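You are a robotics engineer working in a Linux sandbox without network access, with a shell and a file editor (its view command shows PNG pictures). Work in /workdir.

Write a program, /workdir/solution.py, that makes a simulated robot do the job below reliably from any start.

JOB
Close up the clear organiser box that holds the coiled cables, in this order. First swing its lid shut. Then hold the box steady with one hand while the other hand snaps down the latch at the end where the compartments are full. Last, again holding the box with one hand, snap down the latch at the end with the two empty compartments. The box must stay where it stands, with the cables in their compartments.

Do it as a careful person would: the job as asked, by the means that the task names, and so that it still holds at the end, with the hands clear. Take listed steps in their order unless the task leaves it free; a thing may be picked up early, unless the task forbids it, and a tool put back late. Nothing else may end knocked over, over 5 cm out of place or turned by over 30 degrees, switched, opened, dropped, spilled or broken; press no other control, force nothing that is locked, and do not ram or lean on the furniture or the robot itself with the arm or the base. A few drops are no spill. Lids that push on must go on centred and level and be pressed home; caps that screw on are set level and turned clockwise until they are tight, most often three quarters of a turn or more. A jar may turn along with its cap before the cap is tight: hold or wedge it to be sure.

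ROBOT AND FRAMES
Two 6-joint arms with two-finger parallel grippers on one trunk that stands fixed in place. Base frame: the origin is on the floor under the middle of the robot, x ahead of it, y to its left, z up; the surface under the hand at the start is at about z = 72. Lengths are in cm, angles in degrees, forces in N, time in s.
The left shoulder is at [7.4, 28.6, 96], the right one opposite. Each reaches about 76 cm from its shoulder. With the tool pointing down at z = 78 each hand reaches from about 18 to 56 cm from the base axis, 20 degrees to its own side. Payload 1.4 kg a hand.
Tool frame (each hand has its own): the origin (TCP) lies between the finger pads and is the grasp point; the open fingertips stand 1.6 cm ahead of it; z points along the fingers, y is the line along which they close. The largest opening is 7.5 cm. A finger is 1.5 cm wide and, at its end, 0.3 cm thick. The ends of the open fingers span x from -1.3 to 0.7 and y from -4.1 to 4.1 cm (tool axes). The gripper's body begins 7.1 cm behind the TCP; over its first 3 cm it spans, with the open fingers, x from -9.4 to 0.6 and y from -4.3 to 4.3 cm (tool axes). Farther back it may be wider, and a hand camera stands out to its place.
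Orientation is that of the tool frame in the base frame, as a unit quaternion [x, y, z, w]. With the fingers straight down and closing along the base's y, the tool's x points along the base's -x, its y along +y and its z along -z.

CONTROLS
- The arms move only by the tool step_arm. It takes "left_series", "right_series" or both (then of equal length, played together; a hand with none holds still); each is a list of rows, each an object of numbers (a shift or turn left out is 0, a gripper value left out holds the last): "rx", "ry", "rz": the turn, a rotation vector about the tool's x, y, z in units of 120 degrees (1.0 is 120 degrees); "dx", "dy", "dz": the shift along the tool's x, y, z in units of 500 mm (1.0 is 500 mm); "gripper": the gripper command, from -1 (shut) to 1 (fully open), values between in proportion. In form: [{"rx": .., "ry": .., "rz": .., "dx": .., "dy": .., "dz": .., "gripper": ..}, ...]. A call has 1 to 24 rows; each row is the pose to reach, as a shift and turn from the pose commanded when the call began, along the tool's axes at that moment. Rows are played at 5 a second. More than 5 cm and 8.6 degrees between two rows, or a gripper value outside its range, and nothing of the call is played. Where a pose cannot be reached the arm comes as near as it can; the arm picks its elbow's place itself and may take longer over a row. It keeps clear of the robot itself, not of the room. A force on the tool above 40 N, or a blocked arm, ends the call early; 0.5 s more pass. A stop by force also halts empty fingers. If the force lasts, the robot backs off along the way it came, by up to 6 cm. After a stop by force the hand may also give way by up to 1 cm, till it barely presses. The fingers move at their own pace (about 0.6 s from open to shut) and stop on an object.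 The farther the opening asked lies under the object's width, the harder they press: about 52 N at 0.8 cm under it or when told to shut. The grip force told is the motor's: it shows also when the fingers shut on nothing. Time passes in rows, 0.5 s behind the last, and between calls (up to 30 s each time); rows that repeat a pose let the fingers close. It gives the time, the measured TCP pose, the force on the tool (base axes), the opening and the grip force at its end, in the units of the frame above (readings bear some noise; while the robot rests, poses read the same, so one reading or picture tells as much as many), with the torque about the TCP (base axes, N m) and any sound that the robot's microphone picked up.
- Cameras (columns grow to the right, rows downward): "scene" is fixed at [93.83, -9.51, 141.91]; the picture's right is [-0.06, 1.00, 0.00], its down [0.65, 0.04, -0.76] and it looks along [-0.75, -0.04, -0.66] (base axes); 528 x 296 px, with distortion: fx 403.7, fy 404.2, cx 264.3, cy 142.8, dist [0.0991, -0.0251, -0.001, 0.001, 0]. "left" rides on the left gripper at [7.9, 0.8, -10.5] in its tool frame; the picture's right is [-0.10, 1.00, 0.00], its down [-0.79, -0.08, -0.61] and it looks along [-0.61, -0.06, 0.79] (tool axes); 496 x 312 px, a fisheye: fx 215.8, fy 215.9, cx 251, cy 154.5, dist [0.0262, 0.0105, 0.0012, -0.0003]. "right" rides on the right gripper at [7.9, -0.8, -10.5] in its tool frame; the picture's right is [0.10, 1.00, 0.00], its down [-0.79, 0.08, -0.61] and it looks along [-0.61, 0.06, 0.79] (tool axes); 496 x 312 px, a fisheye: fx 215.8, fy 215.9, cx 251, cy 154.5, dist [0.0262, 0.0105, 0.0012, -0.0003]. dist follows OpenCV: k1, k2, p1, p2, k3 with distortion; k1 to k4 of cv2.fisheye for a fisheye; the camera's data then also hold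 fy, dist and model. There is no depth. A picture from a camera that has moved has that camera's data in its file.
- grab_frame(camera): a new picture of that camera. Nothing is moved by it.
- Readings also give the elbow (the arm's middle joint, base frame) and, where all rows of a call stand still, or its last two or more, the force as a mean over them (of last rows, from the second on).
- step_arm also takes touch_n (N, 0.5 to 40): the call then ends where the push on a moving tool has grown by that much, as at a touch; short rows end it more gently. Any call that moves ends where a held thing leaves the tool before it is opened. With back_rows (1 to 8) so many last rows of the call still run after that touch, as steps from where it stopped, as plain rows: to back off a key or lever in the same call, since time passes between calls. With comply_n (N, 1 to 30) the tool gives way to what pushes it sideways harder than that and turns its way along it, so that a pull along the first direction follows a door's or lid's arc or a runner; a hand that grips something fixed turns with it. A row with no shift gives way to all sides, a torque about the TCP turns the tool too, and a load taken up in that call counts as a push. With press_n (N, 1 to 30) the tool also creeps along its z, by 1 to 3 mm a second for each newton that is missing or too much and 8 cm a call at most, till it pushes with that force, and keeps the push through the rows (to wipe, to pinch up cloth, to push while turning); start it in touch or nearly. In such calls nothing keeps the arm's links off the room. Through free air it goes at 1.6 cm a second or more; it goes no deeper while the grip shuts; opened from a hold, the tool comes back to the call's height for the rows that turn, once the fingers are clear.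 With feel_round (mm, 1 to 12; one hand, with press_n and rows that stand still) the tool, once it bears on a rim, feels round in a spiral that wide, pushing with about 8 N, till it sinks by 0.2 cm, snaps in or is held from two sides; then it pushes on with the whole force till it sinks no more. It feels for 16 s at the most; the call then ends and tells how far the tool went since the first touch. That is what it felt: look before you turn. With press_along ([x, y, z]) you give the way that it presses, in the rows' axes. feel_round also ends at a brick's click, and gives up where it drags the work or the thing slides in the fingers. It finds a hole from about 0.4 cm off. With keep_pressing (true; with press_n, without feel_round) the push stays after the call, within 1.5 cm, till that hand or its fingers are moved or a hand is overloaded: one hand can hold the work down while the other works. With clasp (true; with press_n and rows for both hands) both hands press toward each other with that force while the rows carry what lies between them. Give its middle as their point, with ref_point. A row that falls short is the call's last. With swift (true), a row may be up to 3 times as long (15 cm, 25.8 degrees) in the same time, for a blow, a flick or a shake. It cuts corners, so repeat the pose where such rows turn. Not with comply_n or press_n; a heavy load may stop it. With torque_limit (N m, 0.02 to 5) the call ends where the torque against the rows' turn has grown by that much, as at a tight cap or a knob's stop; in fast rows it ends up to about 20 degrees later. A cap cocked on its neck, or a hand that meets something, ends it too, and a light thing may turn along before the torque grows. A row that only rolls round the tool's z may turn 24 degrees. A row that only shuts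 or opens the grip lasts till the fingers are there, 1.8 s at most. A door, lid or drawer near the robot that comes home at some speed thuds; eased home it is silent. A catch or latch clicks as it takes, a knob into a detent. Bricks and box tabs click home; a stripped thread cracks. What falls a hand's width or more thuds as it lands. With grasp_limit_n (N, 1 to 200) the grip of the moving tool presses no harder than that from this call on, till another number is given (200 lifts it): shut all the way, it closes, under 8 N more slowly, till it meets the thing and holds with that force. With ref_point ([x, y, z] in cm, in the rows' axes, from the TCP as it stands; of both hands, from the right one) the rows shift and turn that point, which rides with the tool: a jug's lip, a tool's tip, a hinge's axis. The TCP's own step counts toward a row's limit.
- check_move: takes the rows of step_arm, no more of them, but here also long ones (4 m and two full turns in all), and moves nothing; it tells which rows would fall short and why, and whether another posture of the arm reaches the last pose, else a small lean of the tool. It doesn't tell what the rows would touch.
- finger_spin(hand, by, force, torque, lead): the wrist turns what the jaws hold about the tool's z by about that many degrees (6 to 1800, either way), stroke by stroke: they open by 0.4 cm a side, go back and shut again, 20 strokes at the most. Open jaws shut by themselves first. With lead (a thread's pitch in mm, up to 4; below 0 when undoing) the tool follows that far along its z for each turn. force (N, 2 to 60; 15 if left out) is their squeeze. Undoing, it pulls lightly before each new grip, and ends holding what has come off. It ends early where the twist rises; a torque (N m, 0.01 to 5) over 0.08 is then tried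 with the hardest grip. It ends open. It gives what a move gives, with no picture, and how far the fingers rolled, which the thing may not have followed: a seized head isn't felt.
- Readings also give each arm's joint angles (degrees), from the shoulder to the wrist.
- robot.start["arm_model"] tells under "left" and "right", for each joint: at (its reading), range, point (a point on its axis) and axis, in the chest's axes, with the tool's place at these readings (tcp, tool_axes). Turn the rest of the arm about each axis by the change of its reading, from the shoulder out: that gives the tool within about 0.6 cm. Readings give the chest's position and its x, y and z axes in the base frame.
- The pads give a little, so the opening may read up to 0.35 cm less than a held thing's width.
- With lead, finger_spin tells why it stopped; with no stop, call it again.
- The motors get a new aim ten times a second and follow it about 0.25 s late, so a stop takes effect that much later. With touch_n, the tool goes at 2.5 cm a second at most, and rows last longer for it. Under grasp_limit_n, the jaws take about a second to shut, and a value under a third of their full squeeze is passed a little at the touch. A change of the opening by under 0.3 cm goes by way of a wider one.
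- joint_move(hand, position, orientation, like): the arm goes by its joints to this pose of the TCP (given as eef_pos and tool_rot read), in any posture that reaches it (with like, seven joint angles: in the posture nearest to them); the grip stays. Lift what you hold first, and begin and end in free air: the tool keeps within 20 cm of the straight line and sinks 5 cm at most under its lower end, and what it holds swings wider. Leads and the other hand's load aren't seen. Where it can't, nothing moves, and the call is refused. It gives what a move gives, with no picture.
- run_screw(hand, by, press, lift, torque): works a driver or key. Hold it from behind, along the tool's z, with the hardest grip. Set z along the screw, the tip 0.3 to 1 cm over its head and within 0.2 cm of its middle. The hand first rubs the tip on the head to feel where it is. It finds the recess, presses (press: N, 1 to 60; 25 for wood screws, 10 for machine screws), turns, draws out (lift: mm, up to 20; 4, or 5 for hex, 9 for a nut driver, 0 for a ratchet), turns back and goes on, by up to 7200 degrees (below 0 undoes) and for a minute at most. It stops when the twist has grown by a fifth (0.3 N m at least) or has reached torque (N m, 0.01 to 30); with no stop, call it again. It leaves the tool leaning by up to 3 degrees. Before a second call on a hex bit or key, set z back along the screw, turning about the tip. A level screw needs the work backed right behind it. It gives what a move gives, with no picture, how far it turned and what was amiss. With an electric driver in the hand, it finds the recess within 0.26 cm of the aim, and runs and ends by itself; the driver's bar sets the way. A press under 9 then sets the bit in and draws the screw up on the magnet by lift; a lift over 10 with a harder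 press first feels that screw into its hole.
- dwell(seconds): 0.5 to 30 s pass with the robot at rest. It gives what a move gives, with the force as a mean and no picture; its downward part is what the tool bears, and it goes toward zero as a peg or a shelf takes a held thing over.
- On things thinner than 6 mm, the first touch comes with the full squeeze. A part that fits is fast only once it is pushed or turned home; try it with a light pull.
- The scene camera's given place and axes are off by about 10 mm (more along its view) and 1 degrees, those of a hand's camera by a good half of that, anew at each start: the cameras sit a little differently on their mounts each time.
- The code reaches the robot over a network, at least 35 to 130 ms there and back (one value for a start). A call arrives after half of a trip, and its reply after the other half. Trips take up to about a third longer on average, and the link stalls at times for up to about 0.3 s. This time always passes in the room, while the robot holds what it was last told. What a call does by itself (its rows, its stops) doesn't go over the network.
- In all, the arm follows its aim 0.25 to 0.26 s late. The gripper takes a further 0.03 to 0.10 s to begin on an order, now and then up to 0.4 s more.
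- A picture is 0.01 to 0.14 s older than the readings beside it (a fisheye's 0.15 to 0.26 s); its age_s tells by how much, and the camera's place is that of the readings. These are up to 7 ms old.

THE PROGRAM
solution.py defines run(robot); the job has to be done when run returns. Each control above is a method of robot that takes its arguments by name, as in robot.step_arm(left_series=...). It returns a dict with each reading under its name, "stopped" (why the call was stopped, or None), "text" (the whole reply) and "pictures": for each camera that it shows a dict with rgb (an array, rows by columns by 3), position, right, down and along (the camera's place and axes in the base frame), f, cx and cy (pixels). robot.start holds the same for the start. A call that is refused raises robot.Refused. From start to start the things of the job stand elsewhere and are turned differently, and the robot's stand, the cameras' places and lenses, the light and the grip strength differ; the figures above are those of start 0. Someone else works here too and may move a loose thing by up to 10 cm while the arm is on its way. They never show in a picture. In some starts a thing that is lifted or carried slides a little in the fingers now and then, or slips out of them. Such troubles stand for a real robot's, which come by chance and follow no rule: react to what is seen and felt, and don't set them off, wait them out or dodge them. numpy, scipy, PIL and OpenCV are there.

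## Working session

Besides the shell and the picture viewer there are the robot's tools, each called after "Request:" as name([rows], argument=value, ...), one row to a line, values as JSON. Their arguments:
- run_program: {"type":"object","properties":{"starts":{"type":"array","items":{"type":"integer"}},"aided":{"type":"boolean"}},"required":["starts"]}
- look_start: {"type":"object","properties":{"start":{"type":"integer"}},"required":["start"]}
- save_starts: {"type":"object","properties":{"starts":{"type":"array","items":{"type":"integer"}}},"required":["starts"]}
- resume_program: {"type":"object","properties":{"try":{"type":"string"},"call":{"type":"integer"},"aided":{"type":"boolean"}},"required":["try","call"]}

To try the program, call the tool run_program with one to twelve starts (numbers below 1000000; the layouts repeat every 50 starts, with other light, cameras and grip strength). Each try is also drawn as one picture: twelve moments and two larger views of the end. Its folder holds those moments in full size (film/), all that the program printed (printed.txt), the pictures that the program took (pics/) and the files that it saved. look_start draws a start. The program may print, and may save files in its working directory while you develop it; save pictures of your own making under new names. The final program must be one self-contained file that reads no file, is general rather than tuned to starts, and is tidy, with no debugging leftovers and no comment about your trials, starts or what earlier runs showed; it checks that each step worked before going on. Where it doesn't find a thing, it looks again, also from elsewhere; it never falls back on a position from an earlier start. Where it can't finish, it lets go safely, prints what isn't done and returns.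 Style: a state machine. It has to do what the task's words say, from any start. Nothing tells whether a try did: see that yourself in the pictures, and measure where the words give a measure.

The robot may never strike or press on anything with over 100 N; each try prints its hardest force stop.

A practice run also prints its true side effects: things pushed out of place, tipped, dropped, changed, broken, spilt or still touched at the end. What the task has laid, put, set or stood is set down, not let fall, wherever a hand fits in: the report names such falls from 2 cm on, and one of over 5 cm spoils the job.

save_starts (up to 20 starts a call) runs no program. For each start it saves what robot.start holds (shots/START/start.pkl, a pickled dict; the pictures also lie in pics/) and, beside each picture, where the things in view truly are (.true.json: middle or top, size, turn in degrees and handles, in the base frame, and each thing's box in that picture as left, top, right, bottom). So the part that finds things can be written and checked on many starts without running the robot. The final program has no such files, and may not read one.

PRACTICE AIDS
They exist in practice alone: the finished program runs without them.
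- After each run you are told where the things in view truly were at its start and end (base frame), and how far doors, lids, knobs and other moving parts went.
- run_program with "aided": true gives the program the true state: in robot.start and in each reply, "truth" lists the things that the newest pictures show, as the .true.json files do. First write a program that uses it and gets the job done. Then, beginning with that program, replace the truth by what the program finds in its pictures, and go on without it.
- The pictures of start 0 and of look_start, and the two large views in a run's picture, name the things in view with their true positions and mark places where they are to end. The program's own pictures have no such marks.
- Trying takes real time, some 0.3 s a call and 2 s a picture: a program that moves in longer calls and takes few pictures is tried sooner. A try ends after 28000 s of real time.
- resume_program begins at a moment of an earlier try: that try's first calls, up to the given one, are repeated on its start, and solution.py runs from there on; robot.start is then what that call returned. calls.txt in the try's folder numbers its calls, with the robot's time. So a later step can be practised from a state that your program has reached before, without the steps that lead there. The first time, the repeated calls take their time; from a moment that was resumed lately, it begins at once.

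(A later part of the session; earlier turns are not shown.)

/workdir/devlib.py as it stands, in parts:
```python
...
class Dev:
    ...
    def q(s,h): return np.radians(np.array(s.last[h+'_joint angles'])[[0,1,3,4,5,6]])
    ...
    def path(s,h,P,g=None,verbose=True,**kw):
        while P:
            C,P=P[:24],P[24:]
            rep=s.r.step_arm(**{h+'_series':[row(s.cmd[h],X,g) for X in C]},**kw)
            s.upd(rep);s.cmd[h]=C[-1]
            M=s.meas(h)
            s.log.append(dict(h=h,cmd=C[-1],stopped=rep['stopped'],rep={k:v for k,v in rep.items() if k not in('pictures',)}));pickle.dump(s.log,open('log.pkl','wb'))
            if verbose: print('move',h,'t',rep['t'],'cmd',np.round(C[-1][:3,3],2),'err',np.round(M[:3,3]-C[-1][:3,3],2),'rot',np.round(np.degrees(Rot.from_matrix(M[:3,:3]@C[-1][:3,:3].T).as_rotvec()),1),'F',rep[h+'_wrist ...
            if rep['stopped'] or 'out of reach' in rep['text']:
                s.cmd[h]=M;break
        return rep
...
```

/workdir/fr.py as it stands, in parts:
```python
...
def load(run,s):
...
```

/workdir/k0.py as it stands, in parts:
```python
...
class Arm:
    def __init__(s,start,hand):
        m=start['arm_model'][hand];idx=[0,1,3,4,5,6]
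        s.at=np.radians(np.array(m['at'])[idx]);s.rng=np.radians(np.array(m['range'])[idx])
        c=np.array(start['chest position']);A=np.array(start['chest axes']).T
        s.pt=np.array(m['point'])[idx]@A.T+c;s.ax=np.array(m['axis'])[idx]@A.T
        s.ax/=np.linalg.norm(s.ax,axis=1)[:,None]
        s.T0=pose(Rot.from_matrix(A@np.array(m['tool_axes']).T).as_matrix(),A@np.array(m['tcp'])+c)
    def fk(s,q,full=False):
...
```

```bash
mkdir -p /workdir/src; cd /workdir/src; cat > a_base.py <<'E'
import cv2
import numpy as np
from scipy.spatial.transform import Rotation

SIDES = {"left": 1.0, "right": -1.0}
UP = np.array([0.0, 0.0, 1.0])
BENCH_Z = 72.0

# The box in its own frame (cm): origin on the bench under its middle, x from the latches
# to the hinge, y to the left, z up.
FRONT, BACK, END, RIM = -6.2, 6.6, 10.15, 2.7
HINGE = np.array([6.84, 0.0, 2.7])
LID_TOP = 3.45
LATCH_PIVOT = np.array([-6.36, 5.55, 3.07])
FLAP_LENGTH, FLAP_WIDTH = 1.55, 1.6

# The hand in its tool frame (cm): the shut fingertips, and balls (x, y, z, radius) round it.
TIP = np.array([0.1, 0.0, 1.6])
HAND_BALLS = np.array([
    [-1.5, 0, -2.5, 2.0], [-3.3, 0, -5.2, 3.4], [-1.5, 3, -8.5, 2.5], [-1.5, -3, -8.5, 2.5],
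    [-7, 3, -8.5, 2.5], [-7, -3, -8.5, 2.5], [-4.4, 0, -12.5, 3.8], [-4.4, 0, -17, 4.0],
    [8.3, 0, -11, 2.2], [3, 0, -13, 1.5]])
FINGER_EDGES = np.array([[0, 0.28, -1], [0, -0.28, -1], [-1, 0.1, -1], [-1, -0.1, -1]])

# The joints: spring rate (N m per radian) and the lag that friction leaves (radians).
STIFFNESS = np.array([80.0, 80.0, 80.0, 40.0, 10.0, 10.0])
FRICTION_LAG = np.radians([0.25, 0.65, 0.55, 0.45, 0.35, 0.3])


class Setback(Exception):
    """A step did not go as planned; the job looks again and repeats it."""


# ---------------------------------------------------------------------------- geometry

def turn(vector):
    """Rotation matrices for rotation vectors in radians, of any leading shape."""
    vector = np.asarray(vector, float)
    matrices = Rotation.from_rotvec(vector.reshape(-1, 3)).as_matrix()
    return matrices.reshape(vector.shape + (3,))


def about(axis, degrees):
    return turn(np.radians(degrees)[..., None] * np.eye(3)["xyz".index(axis)])


def rotation_vector(matrix):
    vectors = Rotation.from_matrix(matrix.reshape(-1, 3, 3)).as_rotvec()
    return vectors.reshape(matrix.shape[:-1])


def frame(rotation=np.eye(3), position=np.zeros(3)):
    shape = np.broadcast_shapes(np.shape(rotation)[:-2], np.shape(position)[:-1])
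    result = np.zeros(shape + (4, 4))
    result[..., :3, :3], result[..., :3, 3], result[..., 3, 3] = rotation, position, 1.0
    return result


def apply(pose, points):
    """Carries points (n, 3) or one point through poses (..., 4, 4)."""
    points = np.asarray(points, float)
    if points.ndim == 1:
        return pose[..., :3, :3] @ points + pose[..., :3, 3]
    return points @ np.swapaxes(pose[..., :3, :3], -1, -2) + pose[..., None, :3, 3]


def heading(pose):
    return np.degrees(np.arctan2(pose[..., 1, 0], pose[..., 0, 0]))


def grid(*axes):
    return [values.ravel() for values in np.meshgrid(*map(np.asarray, axes), indexing="ij")]


def tool_rotation(bearing, tilt, roll):
    """Fingers down, then leant outward along the bearing, then rolled about themselves."""
    return about("z", bearing) @ about("y", 180.0 - np.asarray(tilt)) @ about("z", roll)

E
cat > b_arm.py <<'E'

# -------------------------------------------------------------------------------- arms

class Arm:
    """One arm: its kinematics, its latest readings and the moves of its fingertip."""

    JOINTS = [0, 1, 3, 4, 5, 6]

    def __init__(self, robot, side):
        self.robot, self.side, self.sign = robot, side, SIDES[side]
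        start = robot.start
        model = start["arm_model"][side]
        chest = frame(np.transpose(start["chest axes"]), start["chest position"])
        self.zero = np.radians(model["at"])[self.JOINTS]
        self.limits = np.radians(model["range"])[self.JOINTS].T
        self.points = apply(chest, model["point"])[self.JOINTS]
        axes = np.array(model["axis"])[self.JOINTS] @ chest[:3, :3].T
        self.axes = axes / np.linalg.norm(axes, axis=1, keepdims=True)
        tool_axes = Rotation.from_matrix(np.transpose(model["tool_axes"])).as_matrix()
        self.zero_pose = chest @ frame(tool_axes, model["tcp"])
        self.read(start)
        self.aim = self.joints
        self.rotation = self.pose[:3, :3]
        camera = camera_pose(start["pictures"][side])
        self.mount = np.linalg.inv(self.pose) @ camera

    def chain(self, joints):
        """The tool pose, and each joint's point and axis, for joint angles (..., 6)."""
        pose, points, axes = frame(position=np.zeros(joints.shape[:-1] + (3,))), [], []
        for i, (point, axis) in enumerate(zip(self.points, self.axes)):
            points.append(apply(pose, point))
            axes.append(pose[..., :3, :3] @ axis)
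            rotation = turn((joints[..., i, None] - self.zero[i]) * axis)
            pose = pose @ frame(rotation, point - rotation @ point)
        return pose @ self.zero_pose, np.stack(points, -2), np.stack(axes, -2)

    def solve(self, rotation, tip, seed):
        """Joint angles that put the fingertip there, and whether they do."""
        goal = frame(rotation, tip)
        joints = np.broadcast_to(seed, goal.shape[:-2] + (6,))
        for _ in range(60):
            pose, points, axes = self.chain(joints)
            here = apply(pose, TIP)
            twist = rotation_vector(goal[..., :3, :3] @ np.swapaxes(pose[..., :3, :3], -1, -2))
            error = np.concatenate([goal[..., :3, 3] - here, 20 * twist], -1)
            miss = np.linalg.norm(error, axis=-1)
            if miss.max() < 0.005:
                break
            effect = np.concatenate([np.cross(axes, here[..., None, :] - points), 20 * axes], -1)
            normal = effect @ np.swapaxes(effect, -1, -2) + np.eye(6)
            step = np.linalg.solve(normal, effect @ error[..., None])[..., 0]
            step *= 0.4 / np.maximum(0.4, np.abs(step).max(-1, keepdims=True))
            joints = np.clip(joints + step, *self.limits)
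        return joints, miss < 0.05

    def seed(self, tip):
        """An elbow-up posture that points at the given place."""
        swing = (self.bearing(tip) - self.bearing(self.points[3])) * self.axes[0, 2]
        return np.r_[self.zero[0] + np.radians(swing), np.radians([30, 70, 60, 90, 0])]

    def bearing(self, point):
        return np.degrees(np.arctan2(*(point - self.points[0])[1::-1]))

    def balls(self, joints):
        """Centres and radii of balls that enclose the hand and the forearm."""
        pose, points, _ = self.chain(joints)
        elbow, wrist = points[..., 2:3, :], points[..., 3:4, :]
        forearm = wrist + (elbow - wrist) * np.linspace(0, 1, 5)[:, None]
        centres = np.concatenate([apply(pose, HAND_BALLS[:, :3]), points[..., 4:5, :], forearm], -2)
        return centres, np.r_[HAND_BALLS[:, 3], np.full(6, 4.8)]

    def deflection(self, joints, force):
        """How far the joints must be told beyond their place for the tip to exert that force."""
        pose, points, axes = self.chain(joints)
        levers = np.cross(axes, apply(pose, TIP)[..., None, :] - points) / 100
        return levers @ force / STIFFNESS

    def read(self, reply):
        side = self.side
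        rotation = Rotation.from_quat(reply[f"{side}_tool_rot"]).as_matrix()
        self.pose = frame(rotation, reply[f"{side}_eef_pos"])
        self.tip = apply(self.pose, TIP)
        self.force = np.array(reply[f"{side}_wrist_force"])
        self.opening = reply[f"{side}_gripper_width"]
        angles = np.radians(reply[f"{side}_joint angles"])[self.JOINTS]
        self.joints, _ = self.solve(rotation, self.tip, angles)

E
cat > ../plan_test.py <<'E'
import pickle,json,sys,time,types
exec(open('src/a_base.py').read())
def camera_pose(p): return frame(np.transpose([p['right'],p['down'],p['along']]),p['position'])
exec(open('src/b_arm.py').read())
np.set_printoptions(precision=2,suppress=True,linewidth=200)
st=pickle.load(open('shots/19/start.pkl','rb'))
R=types.SimpleNamespace(start=st)
a=Arm(R,'left')
print(a.mount,np.degrees(a.joints),a.tip)
print(tool_rotation(0.,0.,0.),tool_rotation(0.,30.,0.))
b,t,r=grid(np.arange(-50,51,10),np.arange(20,61,5),np.arange(30,121,15))
t0=time.time();tip=np.array([55.,5,74]);q,ok=a.solve(tool_rotation(b,t,r),tip,a.seed(tip));print(time.time()-t0,ok.mean(),np.degrees(a.seed(tip)),np.degrees(q[ok][::60]))
E
cd ..; python3 plan_test.py
```

```text
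[[ -0.1   -0.79  -0.61   7.83]
 [  1.    -0.08  -0.06   0.83]
 [  0.    -0.61   0.79 -10.46]
 [  0.     0.     0.     1.  ]] [39.11  6.75 88.42 84.64 89.41 38.99] [ 24.76  10.87 100.38]
[[-1.  0.  0.]
 [ 0.  1.  0.]
 [-0.  0. -1.]] [[-0.87  0.    0.5 ]
 [ 0.    1.    0.  ]
 [-0.5   0.   -0.87]]
0.4923880100250244 0.7662337662337663 [27.03 30.   70.   60.   90.    0.  ] [[  28.24   63.4    59.7    38.23   82.71  -50.57]
 [  30.06   51.66   90.26    8.46   85.04  -83.64]
 [  31.92   51.05   94.91   -0.94   91.09  -73.44]
 [  34.14   51.28  100.55   -6.     98.05 -108.35]
 [  35.43   55.14   85.82    6.74  104.25  -53.73]
 [  33.17   57.54   76.25   15.84  108.28   -1.84]
 [  37.27   64.22   64.92   29.46  111.54  -46.86]
 [  36.65   71.14   49.02   42.24  114.68  -22.25]
 [  38.     78.05   36.47   50.78  122.12  -11.27]]
```

```bash
cd /workdir/src; cat >> b_arm.py <<'E'
    def command(self, control, **arguments):
        """Runs a control and reads both arms. A move that falls short is a setback."""
        reply = getattr(self.robot, control)(**arguments)
        self.read(reply)
        self.partner.read(reply)
        self.clicks += reply["text"].count("click")
        if reply["stopped"]:
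            self.aim, self.partner.aim = self.joints, self.partner.joints
            raise Setback(f"the {self.side} arm was stopped: {reply['stopped']}")
        if "out of reach" in reply["text"]:
            self.aim = self.joints
            raise Setback(f"the {self.side} arm fell short of a pose")

    def play(self, path, **grip):
        """Plays joint angles as rows."""
        for first in range(0, len(path), 24):
            part = np.array(path[first:first + 24])
            steps = np.linalg.inv(self.chain(self.aim)[0]) @ self.chain(part)[0]
            turns = np.degrees(rotation_vector(steps[:, :3, :3])) / 120
            values = np.c_[turns, steps[:, :3, 3] / 50].tolist()
            rows = [dict(zip(("rx", "ry", "rz", "dx", "dy", "dz"), row), **grip) for row in values]
            self.aim = part[-1]
            self.command("step_arm", **{f"{self.side}_series": rows})

    def set_fingers(self, value):
        self.play([self.aim] * 7, gripper=value)

    def travel(self, rotation, tip):
        """Swings through free air to a new posture."""
        joints, reachable = self.solve(rotation, tip, self.seed(tip))
        if not reachable:
            raise Setback(f"the {self.side} arm cannot reach its next posture")
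        self.command("joint_move", hand=self.side, position=(tip - rotation @ TIP).tolist(),
                     orientation=Rotation.from_matrix(rotation).as_quat().tolist(),
                     like=np.insert(np.degrees(joints), 2, 0.0).tolist())
        self.aim, self.rotation = joints, rotation

    def glide(self, tip, stride=1.5):
        """Moves the fingertip along a straight line, leading each joint by its friction lag."""
        count = int(np.ceil(np.linalg.norm(tip - self.tip) / stride + 1e-6))
        line = np.linspace(self.tip, tip, count + 1)[1:]
        path, reachable = self.solve(self.rotation, line, self.joints)
        if not reachable.all():
            raise Setback(f"the {self.side} arm cannot reach along its line")
        path = path + FRICTION_LAG * np.tanh((path[-1] - self.joints) / np.radians(0.2))
        self.play([*np.clip(path, *self.limits), np.clip(path[-1], *self.limits)])

    def place(self, tip, stride=1.5, tolerance=0.15):
        """Glides there and corrects what the readings show is missing. Gives the last miss."""
        extra = np.zeros(3)
        for _ in range(4):
            self.glide(tip + extra, stride)
            miss = tip - self.tip
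            if np.linalg.norm(miss) < tolerance or np.linalg.norm(miss) > 1.0:
                break
            extra += 0.4 * miss
        return miss

    def press(self, tip, force, rows=1):
        """With the fingertip resting there, makes it exert the force (N, base axes)."""
        joints, _ = self.solve(self.rotation, tip, self.joints)
        goal = np.clip(joints + self.deflection(joints, force), *self.limits)
        for step in np.linspace(self.aim, goal, rows + 1)[1:]:
            self.play([step, step])

E
python3 - <<'E'
s=open('b_arm.py').read()
s=s.replace("""        self.mount = np.linalg.inv(self.pose) @ camera
""","""        self.mount = np.linalg.inv(self.pose) @ camera
        self.partner, self.clicks = None, 0
""")
s=s.replace("""self.tip, angles)

    def command""","""self.tip, angles)

    def command""")
open('b_arm.py','w').write(s)
E
cat > c_cam.py <<'E'

# ---------------------------------------------------------------------------- pictures

def camera_pose(picture):
    axes = np.transpose([picture["right"], picture["down"], picture["along"]])
    return frame(Rotation.from_matrix(axes).as_matrix(), picture["position"])


def project(picture, points):
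    """Pixels of points given in the camera's axes."""
    x, y, z = np.moveaxis(points, -1, 0)
    k = picture["dist"]
    if picture["model"] == "fisheye":
        radius = np.hypot(x, y) + 1e-9
        angle = np.arctan2(radius, z)
        scale = angle * np.polyval([*k[::-1], 1.0], angle ** 2) / radius
    else:
        z = np.maximum(z, 1.0)
        scale = np.polyval([k[4], k[1], k[0], 1.0], np.minimum((x * x + y * y) / z ** 2, 1.0)) / z
    return np.stack([picture["f"] * x * scale + picture["cx"],
                     picture["fy"] * y * scale + picture["cy"]], -1)

E
cat > e_plan.py <<'E'

# ---------------------------------------------------------------------------- postures

def postures(arm, box, spot, bearings, tilts, rolls, view_height):
    """Ways to put the fingertip on a spot of the box: tool rotations, joint angles and costs."""
    tip = apply(box, spot)
    bearing, tilt, roll = grid(bearings, tilts, rolls)
    rotation = tool_rotation(bearing, tilt, arm.sign * roll)
    joints, usable = arm.solve(rotation, tip, arm.seed(tip))
    usable &= arm.solve(rotation, tip + view_height * UP, joints)[1]
    slack = np.degrees(np.minimum(joints - arm.limits[0], arm.limits[1] - joints))
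    usable &= slack.min(-1) > 6
    centres, radii = arm.balls(joints)
    usable &= (centres[:, 2:, 2] - radii[2:]).min(-1) > min(tip[2], BENCH_Z + LID_TOP + 1)

    camera = frame(rotation, tip + view_height * UP - rotation @ TIP) @ arm.mount
    outline = np.transpose(grid(np.linspace(FRONT, BACK, 3), np.linspace(-END, END, 5), [RIM]))
    hidden = 1 - arm.sees(apply(np.linalg.inv(camera) @ box, outline)).mean(-1)
    cost = (np.abs(tilt - 30) / 20 + np.abs(np.degrees(joints[:, 4]) - 90) / 40
            + np.maximum(0, 35 - slack[:, 2]) / 12 + 5 * hidden)
    return rotation[usable], joints[usable], cost[usable]


def plan_hook(arms, box, lid_edge):
    """Chooses the hand, its rotation and the spot behind the lid's top edge to pull from."""
    options = []
    for arm in arms:
        for across in (0.0, 8.2 * arm.sign):
            for offset, penalty in (([4.5, across, -2.5], 0.0), ([2.5, across, -1.6], 1.5)):
                spot = lid_edge + offset
                bearings = arm.bearing(apply(box, spot)) + np.array([-15, 0, 15])
                rotations, joints, cost = postures(
                    arm, box, spot, bearings, np.arange(15, 61, 5), [0, 30, 45, 60, 75], 6.0)
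                centres, radii = arm.balls(joints)
                from_hinge = (apply(np.linalg.inv(box), centres[:, 2:].reshape(-1, 3)) - HINGE)[:, ::2]
                room = np.linalg.norm(from_hinge, axis=1).reshape(-1, len(radii) - 2) - radii[2:]
                cost = cost + penalty + 0.06 * abs(across) + np.maximum(0, 15 - room.min(-1)) / 2
                options += [(c, arm, r, spot) for c, r in zip(cost, rotations)]
    if not options:
        raise Setback("the back of the lid is out of reach")
    return min(options, key=lambda option: option[0])[1:]


def plan_latch(snapper, holder, box, end):
    """Chooses both hands' rotations and the holder's spot so that the hands keep apart."""
    spot = LATCH_PIVOT * [1, end, 1] + [-0.7, 0, -1.3]
    rotations, joints, cost = postures(
        snapper, box, spot, heading(box) + np.arange(-50, 51, 10), np.arange(20, 61, 5),
        np.arange(30, 121, 15), 2.5)
    in_box = box[:3, :3].T @ rotations
    edges = FINGER_EDGES @ np.swapaxes(in_box, 1, 2)
    tip_leads = (edges[..., 0].max(-1) < 0.0) & (edges[..., 2].min(-1) > 0.35)
    cost = cost + 3 * (1 - np.abs(in_box[:, 0, 1] / np.linalg.norm(in_box[:, :2, 1], axis=1)))
    best = [i for i in np.argsort(cost) if tip_leads[i]][:40]
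    if not best:
        raise Setback("the latch is out of reach")
    rotations, cost = rotations[best], cost[best]
    centres, radii = snapper.balls(joints[best])

    options = []
    for hold, penalty in (([0.0, 4.0 * end, LID_TOP], 0.0), ([3.0, 3.0 * end, LID_TOP], 0.4),
                          ([0.0, 0.0, LID_TOP], 1.2), ([-2.0, -2.0 * end, LID_TOP], 2.5)):
        bearings = holder.bearing(apply(box, hold)) + np.array([-15, 0, 15, 30]) * -holder.sign
        turns, rest, effort = postures(
            holder, box, hold, bearings, np.arange(15, 61, 5), [0, 30, 50, 70, 90], 5.0)
        gaps = []
        for posture in (rest, rest + holder.deflection(rest, -HOLD_FORCE * UP)):
            others = holder.balls(posture)[0]
            apart = np.linalg.norm(centres[:, None, :, None] - others[None, :, None], axis=-1)
            gaps.append((apart - radii[:, None] - radii).min((-1, -2)))
        gap = np.minimum(*gaps)
        total = cost[:, None] + effort + penalty + np.maximum(0, 6 - gap) / 1.5
        options += [(total[i, j], rotations[i], turns[j], np.array(hold), gap[i, j])
                    for i, j in np.argwhere(gap > 2.0)]
    if not options:
        raise Setback("the two hands do not fit at the box")
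    return min(options, key=lambda option: option[0])

E
cat >> a_base.py <<'E'
HOLD_FORCE = 15.0
E
cat > ../plan_test.py <<'E'
import pickle,json,sys,time,types
for f in('a_base','c_cam','b_arm','e_plan'): exec(open(f'src/{f}.py').read())
np.set_printoptions(precision=1,suppress=True,linewidth=200)
def sees(self,P):
    p=project(self.robot.start['pictures'][self.side],P);x,y=p[...,0],p[...,1]
    return (y>4)&(y<250)&(np.hypot(x-251,y-154)<235)&(y-122<np.abs(x-248)*1.5)
Arm.sees=sees
def truebox(s):
    T={}
    for c in ['scene','left','right']:
        for t in json.load(open(f'shots/{s}/pics/000_{c}.true.json'))['things']: T.setdefault(t['name'],t)
    b=T['clear organiser box'];return frame(about('z',b['yaw']+90.),[*b['centre'][:2],72]),T['organiser box lid']['now']
def desc(R,box):
    z=R[:,2];b=np.degrees(np.arctan2(z[1],z[0]));t=np.degrees(np.arccos(-z[2]));r=np.degrees(rotation_vector(tool_rotation(b,t,0.).T@R)[2])
    return f'b{b-heading(box):4.0f} t{t:3.0f} r{r:4.0f}'
if __name__=='__main__':
  for s in map(int,sys.argv[1:]):
    st=pickle.load(open(f'shots/{s}/start.pkl','rb'));R=types.SimpleNamespace(start=st)
    L,Rr=Arm(R,'left'),Arm(R,'right');box,_=truebox(s);t0=time.time()
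    a,r,spot=plan_hook([L,Rr],box,np.array([6.5,0,15.9]));o=f'{s} {box[:2,3]} {heading(box):.0f} hook {a.side} {desc(r,box)} {spot}'
    for sn,ho,e in((L,Rr,1),(Rr,L,-1)):
        c,r1,r2,hold,gap=plan_latch(sn,ho,box,e);o+=f' | {c:.1f} {desc(r1,box)} / {desc(r2,box)} {hold[:2]} gap {gap:.1f}'
    print(o,round(time.time()-t0,1))
E
cd ..; python3 plan_test.py 0 1 2 4 7 9 14 15 16 19 20 31 32 38
```

```text
0 [ 46.9 -15.1] -15 hook right b  43 t 30 r -75 [11.   0.  13.4] | 4.5 b -40 t 40 r  75 / b  66 t 30 r   0 [3. 3.] gap 4.6 | 6.3 b  40 t 30 r -75 / b -64 t 45 r   0 [ 3. -3.] gap 3.3 10.0
1 [47.4 16.2] -15 hook left b   6 t 30 r  75 [11.   8.2 13.4] | 5.3 b -40 t 35 r  60 / b  92 t 35 r -70 [3. 3.] gap 3.2 | 6.2 b  50 t 40 r -75 / b -37 t 15 r   0 [ 3. -3.] gap 4.2 7.5
2 [58.4  3.4] -15 hook right b  50 t 35 r -75 [11.  -8.2 13.4] | 5.3 b -40 t 40 r  75 / b  77 t 50 r -70 [3. 3.] gap 4.5 | 6.7 b  50 t 50 r -30 / b -42 t 30 r   0 [0. 0.] gap 2.2 7.1
4 [50.8  5.6] -15 hook right b  61 t 35 r -75 [11.   0.  13.4] | 4.6 b -20 t 30 r 105 / b  68 t 30 r   0 [3. 3.] gap 4.7 | 6.1 b  50 t 35 r -75 / b -46 t 20 r  -0 [ 3. -3.] gap 2.9 7.7
7 [40.7  8.6] -15 hook right b  53 t 30 r -60 [11.   0.  13.4] | 4.9 b -40 t 30 r  75 / b  92 t 35 r -70 [3. 3.] gap 3.7 | 6.0 b  50 t 50 r -30 / b -19 t 15 r   0 [ 3. -3.] gap 3.2 8.0
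9 [45.4 -9.5] -15 hook right b  34 t 30 r -75 [11.   0.  13.4] | 4.4 b -30 t 40 r  90 / b  73 t 30 r   0 [3. 3.] gap 5.6 | 5.3 b  40 t 30 r -75 / b -61 t 30 r   0 [ 3. -3.] gap 3.1 9.6Traceback (most recent call last):
  File "/workdir/plan_test.py", line 22, in <module>
    c,r1,r2,hold,gap=plan_latch(sn,ho,box,e);o+=f' | {c:.1f} {desc(r1,box)} / {desc(r2,box)} {hold[:2]} gap {gap:.1f}'
                     ~~~~~~~~~~^^^^^^^^^^^^^
  File "<string>", line 76, in plan_latch
Setback: the two hands do not fit at the box
```

```bash
cd /workdir/src; python3 - <<'E'
s=open('b_arm.py').read()
old=s[s.index("    def chain(self, joints):"):s.index("    def seed(self, tip):")]
new='''    def chain(self, joints):
        """The tool pose, and each joint's point and axis, for joint angles (..., 6)."""
        angles = (joints - self.zero)[..., None, None]
        links = np.eye(4) + np.sin(angles) * self.twists + (1 - np.cos(angles)) * self.twists_squared
        for i in range(1, 6):
            links[..., i, :, :] = links[..., i - 1, :, :] @ links[..., i, :, :]
        points = (links[..., :3, :3] @ self.points[..., None])[..., 0] + links[..., :3, 3]
        axes = (links[..., :3, :3] @ self.axes[..., None])[..., 0]
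        return links[..., 5, :, :] @ self.zero_pose, points, axes

    def solve(self, rotation, tip, seed):
        """Joint angles that put the fingertip there, and whether they do."""
        goal = frame(rotation, tip)
        joints = np.broadcast_to(seed, goal.shape[:-2] + (6,))
        for _ in range(40):
            pose, points, axes = self.chain(joints)
            here = apply(pose, TIP)
            twist = np.cross(pose[..., :3, :3], goal[..., :3, :3], axis=-2).sum(-1) / 2
            error = np.concatenate([goal[..., :3, 3] - here, 20 * twist], -1)
            miss = np.linalg.norm(error, axis=-1)
            if miss.max() < 0.005:
                break
            effect = np.concatenate([np.cross(axes, here[..., None, :] - points), 20 * axes], -1)
            normal = effect @ np.swapaxes(effect, -1, -2) + np.eye(6)
            step = np.linalg.solve(normal, effect @ error[..., None])[..., 0]
            step *= 0.4 / np.maximum(0.4, np.abs(step).max(-1, keepdims=True))
            joints = np.clip(joints + step, *self.limits)
        return joints, miss < 0.05

'''
s=s.replace(old,new)
s=s.replace("""        tool_axes = Rotation""","""        self.twists = np.zeros((6, 4, 4))
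        self.twists[:, :3, :3] = np.cross(np.eye(3), self.axes[:, None])
        self.twists[:, :3, 3] = np.cross(self.points, self.axes)
        self.twists_squared = self.twists @ self.twists
        tool_axes = Rotation""")
open('b_arm.py','w').write(s)
s=open('e_plan.py').read()
s=s.replace("[:40]","[:120]")
s=s.replace("""(([0.0, 4.0 * end, LID_TOP], 0.0), ([3.0, 3.0 * end, LID_TOP], 0.4),
                          ([0.0, 0.0, LID_TOP], 1.2), ([-2.0, -2.0 * end, LID_TOP], 2.5))""","""(([1.0, 3.0 * end, LID_TOP], 0.0), ([3.5, 1.5 * end, LID_TOP], 0.4),
                          ([0.0, 0.0, LID_TOP], 0.6), ([0.0, -3.0 * end, LID_TOP], 2.0))""")
s=s.replace("np.array([-15, 0, 15, 30]) * -holder.sign","np.array([0, 15, 30, 45]) * -holder.sign")
s=s.replace("np.abs(np.degrees(joints[:, 4]) - 90) / 40","np.abs(np.degrees(joints[:, 4]) - 90) / 60")
s=s.replace("""        options += [(total[i, j], rotations[i], turns[j], np.array(hold), gap[i, j])
                    for i, j in np.argwhere(gap > 2.0)]""","""        if (gap > 0.0).any():
            i, j = np.unravel_index(np.where(gap > 0.0, total, np.inf).argmin(), total.shape)
            options.append((total[i, j], rotations[i], turns[j], np.array(hold), gap[i, j]))""")
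open('e_plan.py','w').write(s)
E
cd ..; python3 plan_test.py 0 1 2 4 7 9 14 15 16 19 20 31 32 38
```

```text
0 [ 46.9 -15.1] -15 hook right b  43 t 30 r -75 [11.   0.  13.4] | 3.5 b -40 t 40 r  75 / b  79 t 25 r   0 [3.5 1.5] gap 5.7 | 4.9 b  40 t 30 r -75 / b -47 t 40 r   0 [ 3.5 -1.5] gap 4.0 18.4
1 [47.4 16.2] -15 hook left b   6 t 30 r  75 [11.   8.2 13.4] | 3.4 b -40 t 30 r  60 / b 106 t 45 r -50 [3.5 1.5] gap 6.0 | 5.1 b  50 t 40 r -75 / b -35 t 15 r   0 [ 3.5 -1.5] gap 5.1 16.2
2 [58.4  3.4] -15 hook right b  50 t 35 r -75 [11.  -8.2 13.4] | 2.9 b -30 t 30 r  90 / b  91 t 45 r -70 [3.5 1.5] gap 6.1 | 5.2 b  50 t 55 r -45 / b -39 t 30 r   0 [0. 3.] gap 5.1 8.8
4 [50.8  5.6] -15 hook right b  61 t 35 r -75 [11.   0.  13.4] | 2.6 b -30 t 40 r  90 / b  97 t 30 r -50 [3.5 1.5] gap 6.0 | 4.6 b  50 t 35 r -75 / b -59 t 30 r   0 [ 3.5 -1.5] gap 4.5 11.7
7 [40.7  8.6] -15 hook right b  53 t 30 r -60 [11.   0.  13.4] | 3.2 b -50 t 30 r  60 / b 106 t 40 r -50 [3.5 1.5] gap 6.0 | 4.7 b  30 t 35 r -90 / b -47 t 15 r   0 [ 3.5 -1.5] gap 5.0 11.0
9 [45.4 -9.5] -15 hook right b  34 t 30 r -75 [11.   0.  13.4] | 3.2 b -40 t 40 r  75 / b  86 t 30 r   0 [3.5 1.5] gap 6.0 | 4.3 b  40 t 30 r -75 / b -60 t 30 r   0 [ 3.5 -1.5] gap 4.3 19.9
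14 [53.9 -3.7] 30 hook left b -56 t 35 r  75 [11.   0.  13.4] | 5.8 b -40 t 40 r  75 / b  41 t 30 r   0 [ 0. -3.] gap 3.5 | 3.2 b  10 t 40 r -90 / b-108 t 35 r  50 [ 3.5 -1.5] gap 5.9 13.7
15 [54.8 -0.1] 30 hook left b -53 t 35 r  75 [11.   0.  13.4] | 5.6 b -50 t 40 r  75 / b  43 t 30 r   0 [ 0. -3.] gap 4.4 | 3.3 b  -0 t 40 r-105 / b-104 t 35 r  50 [ 3.5 -1.5] gap 5.7 9.4
16 [62.2  1.3] -15 hook right b  48 t 45 r -60 [11.  -8.2 13.4] | 3.3 b -30 t 30 r  90 / b  88 t 50 r -70 [3.5 1.5] gap 6.0 | 5.7 b  50 t 50 r -30 / b -27 t 35 r   0 [0. 0.] gap 2.3 8.2
19 [67.3 -3.8] -15 hook right b  42 t 50 r -75 [11.  -8.2 13.4] | 4.3 b -30 t 30 r  90 / b  82 t 60 r -70 [3.5 1.5] gap 5.8 | 6.3 b  50 t 55 r -45 / b -59 t 60 r  70 [0. 0.] gap 5.0 3.9
20 [61.7 -0.3] -15 hook right b  46 t 40 r -75 [11.  -8.2 13.4] | 3.2 b -40 t 35 r  75 / b  87 t 45 r -70 [3.5 1.5] gap 5.9 | 5.7 b  50 t 55 r -45 / b -26 t 35 r   0 [0. 3.] gap 5.1 7.2
31 [43.3  6.1] -15 hook right b  50 t 30 r -60 [11.   0.  13.4] | 2.7 b -50 t 30 r  75 / b 102 t 30 r -50 [3.5 1.5] gap 5.7 | 4.8 b  30 t 35 r -90 / b -48 t 15 r   0 [ 3.5 -1.5] gap 4.9 10.3
32 [48.4 15.1] -15 hook left b   5 t 30 r  75 [11.   8.2 13.4] | 3.4 b -40 t 35 r  60 / b 105 t 40 r -50 [3.5 1.5] gap 6.1 | 5.1 b  40 t 30 r -75 / b -36 t 15 r   0 [ 3.5 -1.5] gap 3.5 14.1
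38 [ 49.7 -12.4] -15 hook right b  45 t 30 r -75 [11.   0.  13.4] | 3.4 b -30 t 40 r  90 / b  81 t 30 r   0 [3.5 1.5] gap 6.1 | 4.9 b  50 t 30 r -75 / b -74 t 55 r  70 [ 3.5 -1.5] gap 5.0 16.3
```

```bash
cd /workdir/src; cat > e_plan.py <<'E'

# ---------------------------------------------------------------------------- postures

def postures(arm, box, spot, bearings, tilts, rolls):
    """Ways to put the fingertip on a spot of the box: tool rotations, joint angles and costs."""
    tip = apply(box, spot)
    bearing, tilt, roll = grid(bearings, tilts, rolls)
    rotation = tool_rotation(bearing, tilt, arm.sign * roll)
    joints, usable = arm.solve(rotation, tip, arm.seed(tip))
    raised, can_rise = arm.solve(rotation, tip + APPROACH * UP, joints)
    slack = np.degrees(np.min([joints - arm.limits[0], arm.limits[1] - joints,
                               raised - arm.limits[0], arm.limits[1] - raised], 0))
    centres, radii = arm.balls(joints)
    lowest = (centres[:, 2:, 2] - radii[2:]).min(-1)
    usable &= can_rise & (slack.min(-1) > 4) & (lowest > BENCH_Z + min(spot[2] + 0.5, LID_TOP + 1))
    cost = (np.abs(tilt - 30) / 20 + np.abs(np.degrees(joints[:, 4]) - 90) / 60
            + np.maximum(0, 30 - slack[:, 2]) / 12)
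    return rotation[usable], joints[usable], cost[usable]


def hidden_share(arm, box, rotation, tip):
    """How much of the box the hand's camera would miss with the fingertip at that spot."""
    tip = apply(box, tip)
    camera = frame(rotation, tip - rotation @ TIP) @ arm.mount
    outline = np.transpose(grid(np.linspace(FRONT, BACK, 3), np.linspace(-END, END, 5), [RIM]))
    return 1 - arm.sees(apply(np.linalg.inv(camera) @ box, outline)).mean(-1)


def plan_hook(arms, box, lid_edge):
    """Chooses the hand, its rotation and the spot behind the lid's top edge to pull from."""
    options = []
    for arm in arms:
        for across in (0.0, 8.2 * arm.sign):
            for offset, penalty in (([4.5, across, -2.5], 0.0), ([2.5, across, -1.6], 1.5)):
                spot = lid_edge + offset
                bearings = arm.bearing(apply(box, spot)) + np.array([-15, 0, 15])
                rotations, joints, cost = postures(
                    arm, box, spot, bearings, np.arange(15, 61, 5), [0, 30, 45, 60, 75])
                centres, radii = arm.balls(joints)
                from_hinge = (centres - apply(box, HINGE)) @ box[:3, :3]
                room = (np.hypot(from_hinge[..., 0], from_hinge[..., 2]) - radii)[:, 2:].min(-1)
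                cost = (cost + penalty + 0.06 * abs(across) + np.maximum(0, 15 - room) / 2
                        + 5 * hidden_share(arm, box, rotations, spot + APPROACH * UP))
                options += [(c, arm, r, spot) for c, r in zip(cost, rotations)]
    if not options:
        raise Setback("the back of the lid is out of reach")
    return min(options, key=lambda option: option[0])[1:]


def plan_latch(snapper, holder, box, end):
    """Chooses both hands' rotations and the holder's spot so that the hands keep apart."""
    spot = LATCH_PIVOT * [1, end, 1] + [-0.7, 0, -1.3]
    rotations, joints, cost = postures(
        snapper, box, spot, heading(box) + np.arange(-50, 51, 10), np.arange(20, 61, 5),
        np.arange(30, 121, 15))
    in_box = box[:3, :3].T @ rotations
    edges = FINGER_EDGES @ np.swapaxes(in_box, 1, 2)
    tip_leads = (edges[..., 0].max(-1) < 0.0) & (edges[..., 2].min(-1) > 0.35)
    flatness = np.abs(in_box[:, 0, 1]) / np.linalg.norm(in_box[:, :2, 1], axis=1)
    cost = cost + 3 * (1 - flatness) + 5 * hidden_share(snapper, box, rotations, spot + 3 * UP)
    best = [i for i in np.argsort(cost) if tip_leads[i]][:100]
    if not best:
        raise Setback("the latch is out of reach")
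    rotations, cost = rotations[best], cost[best]
    centres, radii = snapper.balls(joints[best])

    options = []
    for x, y, penalty in ((1.0, 3.0, 0.0), (3.2, 1.5, 0.4), (0.0, 0.0, 0.6), (1.0, -3.0, 2.0)):
        hold = np.array([x, y * end, LID_TOP])
        bearings = holder.bearing(apply(box, hold)) - holder.sign * np.array([0, 15, 30, 45])
        turns, resting, effort = postures(
            holder, box, hold, bearings, np.arange(15, 61, 5), [0, 35, 70])
        for rotation, posture, own_cost in zip(turns, resting, effort):
            loaded = posture + holder.deflection(posture, -HOLD_FORCE * UP)
            others = holder.balls(np.array([posture, loaded]))[0].reshape(-1, 3)
            apart = cdist(centres.reshape(-1, 3), others).reshape(len(best), len(radii), -1)
            gap = (apart - radii[:, None] - np.tile(radii, 2)).min((1, 2))
            total = cost + own_cost + penalty + np.maximum(0, 6 - gap) / 1.5
            options += [(total[i], rotations[i], rotation, hold, gap[i]) for i in np.flatnonzero(gap > 1.5)]
    if not options:
        raise Setback("the two hands do not fit at the box")
    return min(options, key=lambda option: option[0])

E
sed -i 's/^from scipy.spatial.transform import Rotation/from scipy.spatial.distance import cdist\nfrom scipy.spatial.transform import Rotation/' a_base.py; echo "APPROACH = 6.0" >> a_base.py; cd ..; python3 plan_test.py $(seq 0 39)
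```

```text
0 [ 46.9 -15.1] -15 hook right b  43 t 30 r -75 [11.   0.  13.4] | 2.1 b -30 t 40 r  90 / b  79 t 30 r   0 [3.2 1.5] gap 6.0 | 3.3 b  40 t 30 r -75 / b -47 t 40 r   0 [ 3.2 -1.5] gap 3.7 1.8
1 [47.4 16.2] -15 hook left b   6 t 30 r  75 [11.   8.2 13.4] | 2.8 b -10 t 30 r  90 / b  91 t 45 r   0 [3.2 1.5] gap 5.9 | 3.8 b  30 t 35 r -90 / b -50 t 15 r   0 [ 3.2 -1.5] gap 4.4 1.8
2 [58.4  3.4] -15 hook right b  35 t 40 r -75 [11.  -8.2 13.4] | 2.7 b -30 t 30 r  90 / b  91 t 45 r -70 [3.2 1.5] gap 5.9 | 4.5 b  50 t 30 r -75 / b -58 t 45 r  -0 [ 3.2 -1.5] gap 3.7 2.0
3 [54.1  2.4] -15 hook right b  36 t 30 r -75 [11.  -8.2 13.4] | 2.3 b -30 t 30 r  90 / b  93 t 40 r   0 [3.2 1.5] gap 6.0 | 3.6 b  50 t 35 r -75 / b -60 t 35 r  -0 [ 3.2 -1.5] gap 4.4 2.5
4 [50.8  5.6] -15 hook right b  61 t 35 r -75 [11.   0.  13.4] | 1.9 b -10 t 30 r 105 / b  67 t 30 r   0 [3.2 1.5] gap 5.0 | 3.2 b  50 t 30 r -75 / b -59 t 30 r   0 [ 3.2 -1.5] gap 3.7 2.3
5 [45.5 10.9] -15 hook right b  52 t 35 r -75 [11.   0.  13.4] | 1.7 b -40 t 30 r  75 / b  59 t 30 r   0 [3.2 1.5] gap 5.3 | 3.7 b  30 t 30 r -90 / b -42 t 15 r   0 [ 3.2 -1.5] gap 3.9 2.1
6 [49.   7.4] -15 hook left b -25 t 25 r  75 [11.   0.  13.4] | 1.8 b -40 t 40 r  75 / b  54 t 30 r   0 [3.2 1.5] gap 6.0 | 3.1 b  50 t 40 r -75 / b -59 t 30 r   0 [ 3.2 -1.5] gap 4.7 2.2
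7 [40.7  8.6] -15 hook right b  53 t 30 r -60 [11.   0.  13.4] | 2.2 b -50 t 30 r  60 / b 106 t 35 r   0 [3.2 1.5] gap 6.0 | 3.2 b  40 t 30 r -75 / b -62 t 30 r   0 [ 3.2 -1.5] gap 3.7 1.8
8 [45.4 11. ] -15 hook right b  52 t 35 r -75 [11.   0.  13.4] | 1.7 b -40 t 30 r  75 / b  59 t 30 r   0 [3.2 1.5] gap 5.3 | 3.7 b  30 t 30 r -90 / b -42 t 15 r  -0 [ 3.2 -1.5] gap 3.9 2.4
9 [45.4 -9.5] -15 hook right b  34 t 30 r -75 [11.   0.  13.4] | 1.9 b -40 t 40 r  75 / b  71 t 30 r   0 [3.2 1.5] gap 5.8 | 2.6 b  40 t 30 r -75 / b -60 t 30 r   0 [ 3.2 -1.5] gap 4.1 2.0
10 [53.  -3.6] -15 hook right b  52 t 30 r -75 [11.   0.  13.4] | 2.2 b -40 t 35 r  75 / b  58 t 30 r   0 [3.2 1.5] gap 5.1 | 3.6 b  50 t 30 r -75 / b -51 t 35 r   0 [ 3.2 -1.5] gap 3.8 2.2
11 [49.5  7. ] -15 hook right b  62 t 35 r -75 [11.   0.  13.4] | 1.9 b -40 t 35 r  75 / b  54 t 30 r   0 [3.2 1.5] gap 5.5 | 3.5 b  50 t 35 r -75 / b -59 t 30 r   0 [ 3.2 -1.5] gap 4.2 2.2
12 [44.3 12.1] -15 hook right b  54 t 35 r -75 [11.   0.  13.4] | 1.8 b -40 t 30 r  75 / b  61 t 30 r   0 [3.2 1.5] gap 5.4 | 3.7 b  50 t 35 r -75 / b -56 t 30 r   0 [ 3.2 -1.5] gap 4.0 2.1
13 [48.  -6.9] -15 hook right b  36 t 30 r -75 [11.   0.  13.4] | 1.9 b -30 t 40 r  90 / b  73 t 30 r   0 [3.2 1.5] gap 6.1 | 2.9 b  50 t 35 r -75 / b -56 t 30 r   0 [ 3.2 -1.5] gap 4.7 2.3
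14 [53.9 -3.7] 30 hook left b -71 t 35 r  75 [11.   0.  13.4] | 5.2 b -50 t 35 r  75 / b  41 t 30 r   0 [ 1. -3.] gap 4.3 | 2.7 b   0 t 30 r-105 / b-108 t 40 r   0 [ 3.2 -1.5] gap 6.1 2.2
15 [54.8 -0.1] 30 hook left b -53 t 35 r  75 [11.   0.  13.4] | 5.2 b -50 t 45 r  45 / b  48 t 40 r   0 [3.2 1.5] gap 3.4 | 2.6 b  -0 t 40 r-105 / b -75 t 30 r   0 [ 3.2 -1.5] gap 5.5 2.3
16 [62.2  1.3] -15 hook right b  33 t 45 r -75 [11.  -8.2 13.4] | 2.9 b -30 t 35 r  90 / b  88 t 45 r -70 [3.2 1.5] gap 5.9 | 5.2 b  50 t 35 r -75 / b -39 t 40 r  -0 [1. 3.] gap 4.7 2.0
17 [60.7 -4.3] -15 hook right b  28 t 40 r -75 [11.  -8.2 13.4] | 3.1 b -30 t 30 r  90 / b  54 t 40 r   0 [3.2 1.5] gap 4.3 | 5.0 b  50 t 50 r -45 / b -29 t 40 r  -0 [1. 3.] gap 5.2 2.7
18 [53.5 -8.5] -15 hook right b  33 t 30 r -75 [11.   0.  13.4] | 2.1 b -30 t 40 r  90 / b  68 t 30 r   0 [3.2 1.5] gap 5.7 | 4.0 b  50 t 30 r -75 / b -39 t 40 r   0 [ 3.2 -1.5] gap 3.4 2.7
19 [67.3 -3.8] -15 hook right b  28 t 50 r -75 [ 9.  -8.2 14.3] | 3.5 b -30 t 35 r  90 / b  82 t 55 r -70 [3.2 1.5] gap 6.0 | 5.8 b  50 t 50 r -45 / b -56 t 55 r  70 [1. 3.] gap 6.4 2.0
20 [61.7 -0.3] -15 hook right b  46 t 40 r -75 [11.  -8.2 13.4] | 3.0 b -40 t 35 r  75 / b  87 t 45 r -70 [3.2 1.5] gap 5.6 | 5.1 b  50 t 50 r -45 / b -29 t 45 r   0 [ 3.2 -1.5] gap 3.0 2.1
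21 [55.3  1.1] -15 hook right b  34 t 30 r -75 [11.  -8.2 13.4] | 2.4 b -30 t 30 r  90 / b  61 t 35 r   0 [3.2 1.5] gap 4.9 | 3.9 b  50 t 35 r -75 / b -61 t 40 r   0 [ 3.2 -1.5] gap 4.3 2.6
22 [48.7  7.7] -15 hook left b -25 t 25 r  75 [11.   0.  13.4] | 1.8 b -40 t 35 r  75 / b  55 t 30 r   0 [3.2 1.5] gap 5.6 | 3.7 b  50 t 50 r -45 / b -58 t 30 r   0 [ 3.2 -1.5] gap 4.5 2.4
23 [53.6 -1.3] -15 hook right b  54 t 35 r -75 [11.   0.  13.4] | 2.1 b -30 t 40 r  90 / b  60 t 30 r   0 [3.2 1.5] gap 5.8 | 3.8 b  50 t 50 r -45 / b -49 t 35 r   0 [ 3.2 -1.5] gap 4.3 3.0
24 [59.5 -2.5] -15 hook right b  45 t 35 r -75 [11.  -8.2 13.4] | 2.8 b -30 t 35 r  90 / b  71 t 40 r   0 [3.2 1.5] gap 5.3 | 4.6 b  50 t 50 r -45 / b -28 t 35 r   0 [1. 3.] gap 5.3 2.5
25 [57.2 -4.9] -15 hook right b  29 t 30 r -75 [11.  -8.2 13.4] | 2.3 b -40 t 40 r  75 / b  55 t 30 r   0 [3.2 1.5] gap 5.3 | 4.2 b  40 t 30 r -75 / b -50 t 45 r   0 [ 3.2 -1.5] gap 3.2 2.7
26 [55.6  0.6] -15 hook right b  34 t 30 r -75 [11.  -8.2 13.4] | 2.4 b -30 t 30 r  90 / b  60 t 35 r   0 [3.2 1.5] gap 4.9 | 3.9 b  50 t 35 r -75 / b -61 t 40 r   0 [ 3.2 -1.5] gap 4.3 2.8
27 [48.3 -6.7] -15 hook right b  36 t 30 r -75 [11.   0.  13.4] | 1.9 b -30 t 40 r  90 / b  73 t 30 r   0 [3.2 1.5] gap 6.0 | 3.0 b  50 t 30 r -75 / b -56 t 30 r   0 [ 3.2 -1.5] gap 4.2 2.2
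28 [50.1  6.3] -15 hook right b  61 t 35 r -75 [11.   0.  13.4] | 1.9 b -40 t 35 r  75 / b  53 t 30 r   0 [3.2 1.5] gap 5.4 | 3.5 b  50 t 35 r -75 / b -59 t 30 r   0 [ 3.2 -1.5] gap 4.2 2.4
29 [58.8 -2.4] -15 hook right b  30 t 35 r -75 [11.  -8.2 13.4] | 2.8 b -30 t 30 r  90 / b  57 t 35 r   0 [3.2 1.5] gap 4.6 | 4.6 b  50 t 50 r -45 / b -29 t 35 r   0 [1. 3.] gap 5.3 2.4
30 [58.7  3.7] -15 hook right b  36 t 40 r -75 [11.  -8.2 13.4] | 2.7 b -30 t 30 r  90 / b  91 t 45 r -70 [3.2 1.5] gap 5.9 | 4.4 b  50 t 35 r -75 / b -57 t 45 r   0 [ 3.2 -1.5] gap 4.0 2.1
31 [43.3  6.1] -15 hook right b  50 t 30 r -60 [11.   0.  13.4] | 1.8 b -40 t 30 r  75 / b  57 t 30 r   0 [3.2 1.5] gap 5.2 | 3.3 b  30 t 30 r -90 / b -63 t 30 r  -0 [ 3.2 -1.5] gap 3.8 2.1
32 [48.4 15.1] -15 hook left b   5 t 30 r  75 [11.   8.2 13.4] | 2.1 b -10 t 30 r 105 / b 105 t 40 r -70 [3.2 1.5] gap 6.0 | 3.8 b  30 t 30 r -90 / b -51 t 15 r   0 [ 3.2 -1.5] gap 3.8 2.0
33 [51. -4.] -15 hook right b  38 t 30 r -75 [11.   0.  13.4] | 2.1 b -30 t 40 r  90 / b  74 t 30 r   0 [3.2 1.5] gap 5.9 | 3.5 b  50 t 35 r -75 / b -52 t 35 r   0 [ 3.2 -1.5] gap 4.3 2.2
34 [45.4 -9.5] -15 hook right b  34 t 30 r -75 [11.   0.  13.4] | 1.9 b -40 t 40 r  75 / b  71 t 30 r   0 [3.2 1.5] gap 5.8 | 2.8 b  50 t 30 r -75 / b -60 t 30 r   0 [ 3.2 -1.5] gap 4.5 1.6
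35 [51.4  5. ] -15 hook right b  39 t 30 r -45 [11.  -8.2 13.4] | 1.9 b -10 t 30 r 105 / b  66 t 30 r  -0 [3.2 1.5] gap 5.0 | 3.4 b  50 t 35 r -75 / b -60 t 30 r   0 [ 3.2 -1.5] gap 4.3 2.0
36 [55.8  0.9] -15 hook right b  34 t 35 r -60 [11.  -8.2 13.4] | 2.4 b -30 t 30 r  90 / b  61 t 35 r   0 [3.2 1.5] gap 4.9 | 4.0 b  50 t 35 r -75 / b -61 t 40 r   0 [ 3.2 -1.5] gap 4.3 2.1
37 [59.4  4.1] -15 hook right b  51 t 40 r -75 [11.  -8.2 13.4] | 2.7 b -30 t 30 r  90 / b  91 t 45 r -70 [3.2 1.5] gap 5.9 | 4.6 b  50 t 30 r -75 / b -57 t 45 r   0 [ 3.2 -1.5] gap 3.6 2.2
38 [ 49.7 -12.4] -15 hook right b  45 t 30 r -75 [11.   0.  13.4] | 2.1 b -30 t 40 r  90 / b  66 t 30 r   0 [3.2 1.5] gap 5.8 | 3.8 b  30 t 30 r -90 / b -59 t 45 r   0 [ 3.2 -1.5] gap 4.0 2.2
39 [52.  -2.9] -15 hook right b  53 t 30 r -75 [11.   0.  13.4] | 2.0 b -40 t 40 r  75 / b  59 t 30 r   0 [3.2 1.5] gap 5.7 | 3.6 b  50 t 35 r -75 / b -51 t 35 r   0 [ 3.2 -1.5] gap 4.2 2.2
```

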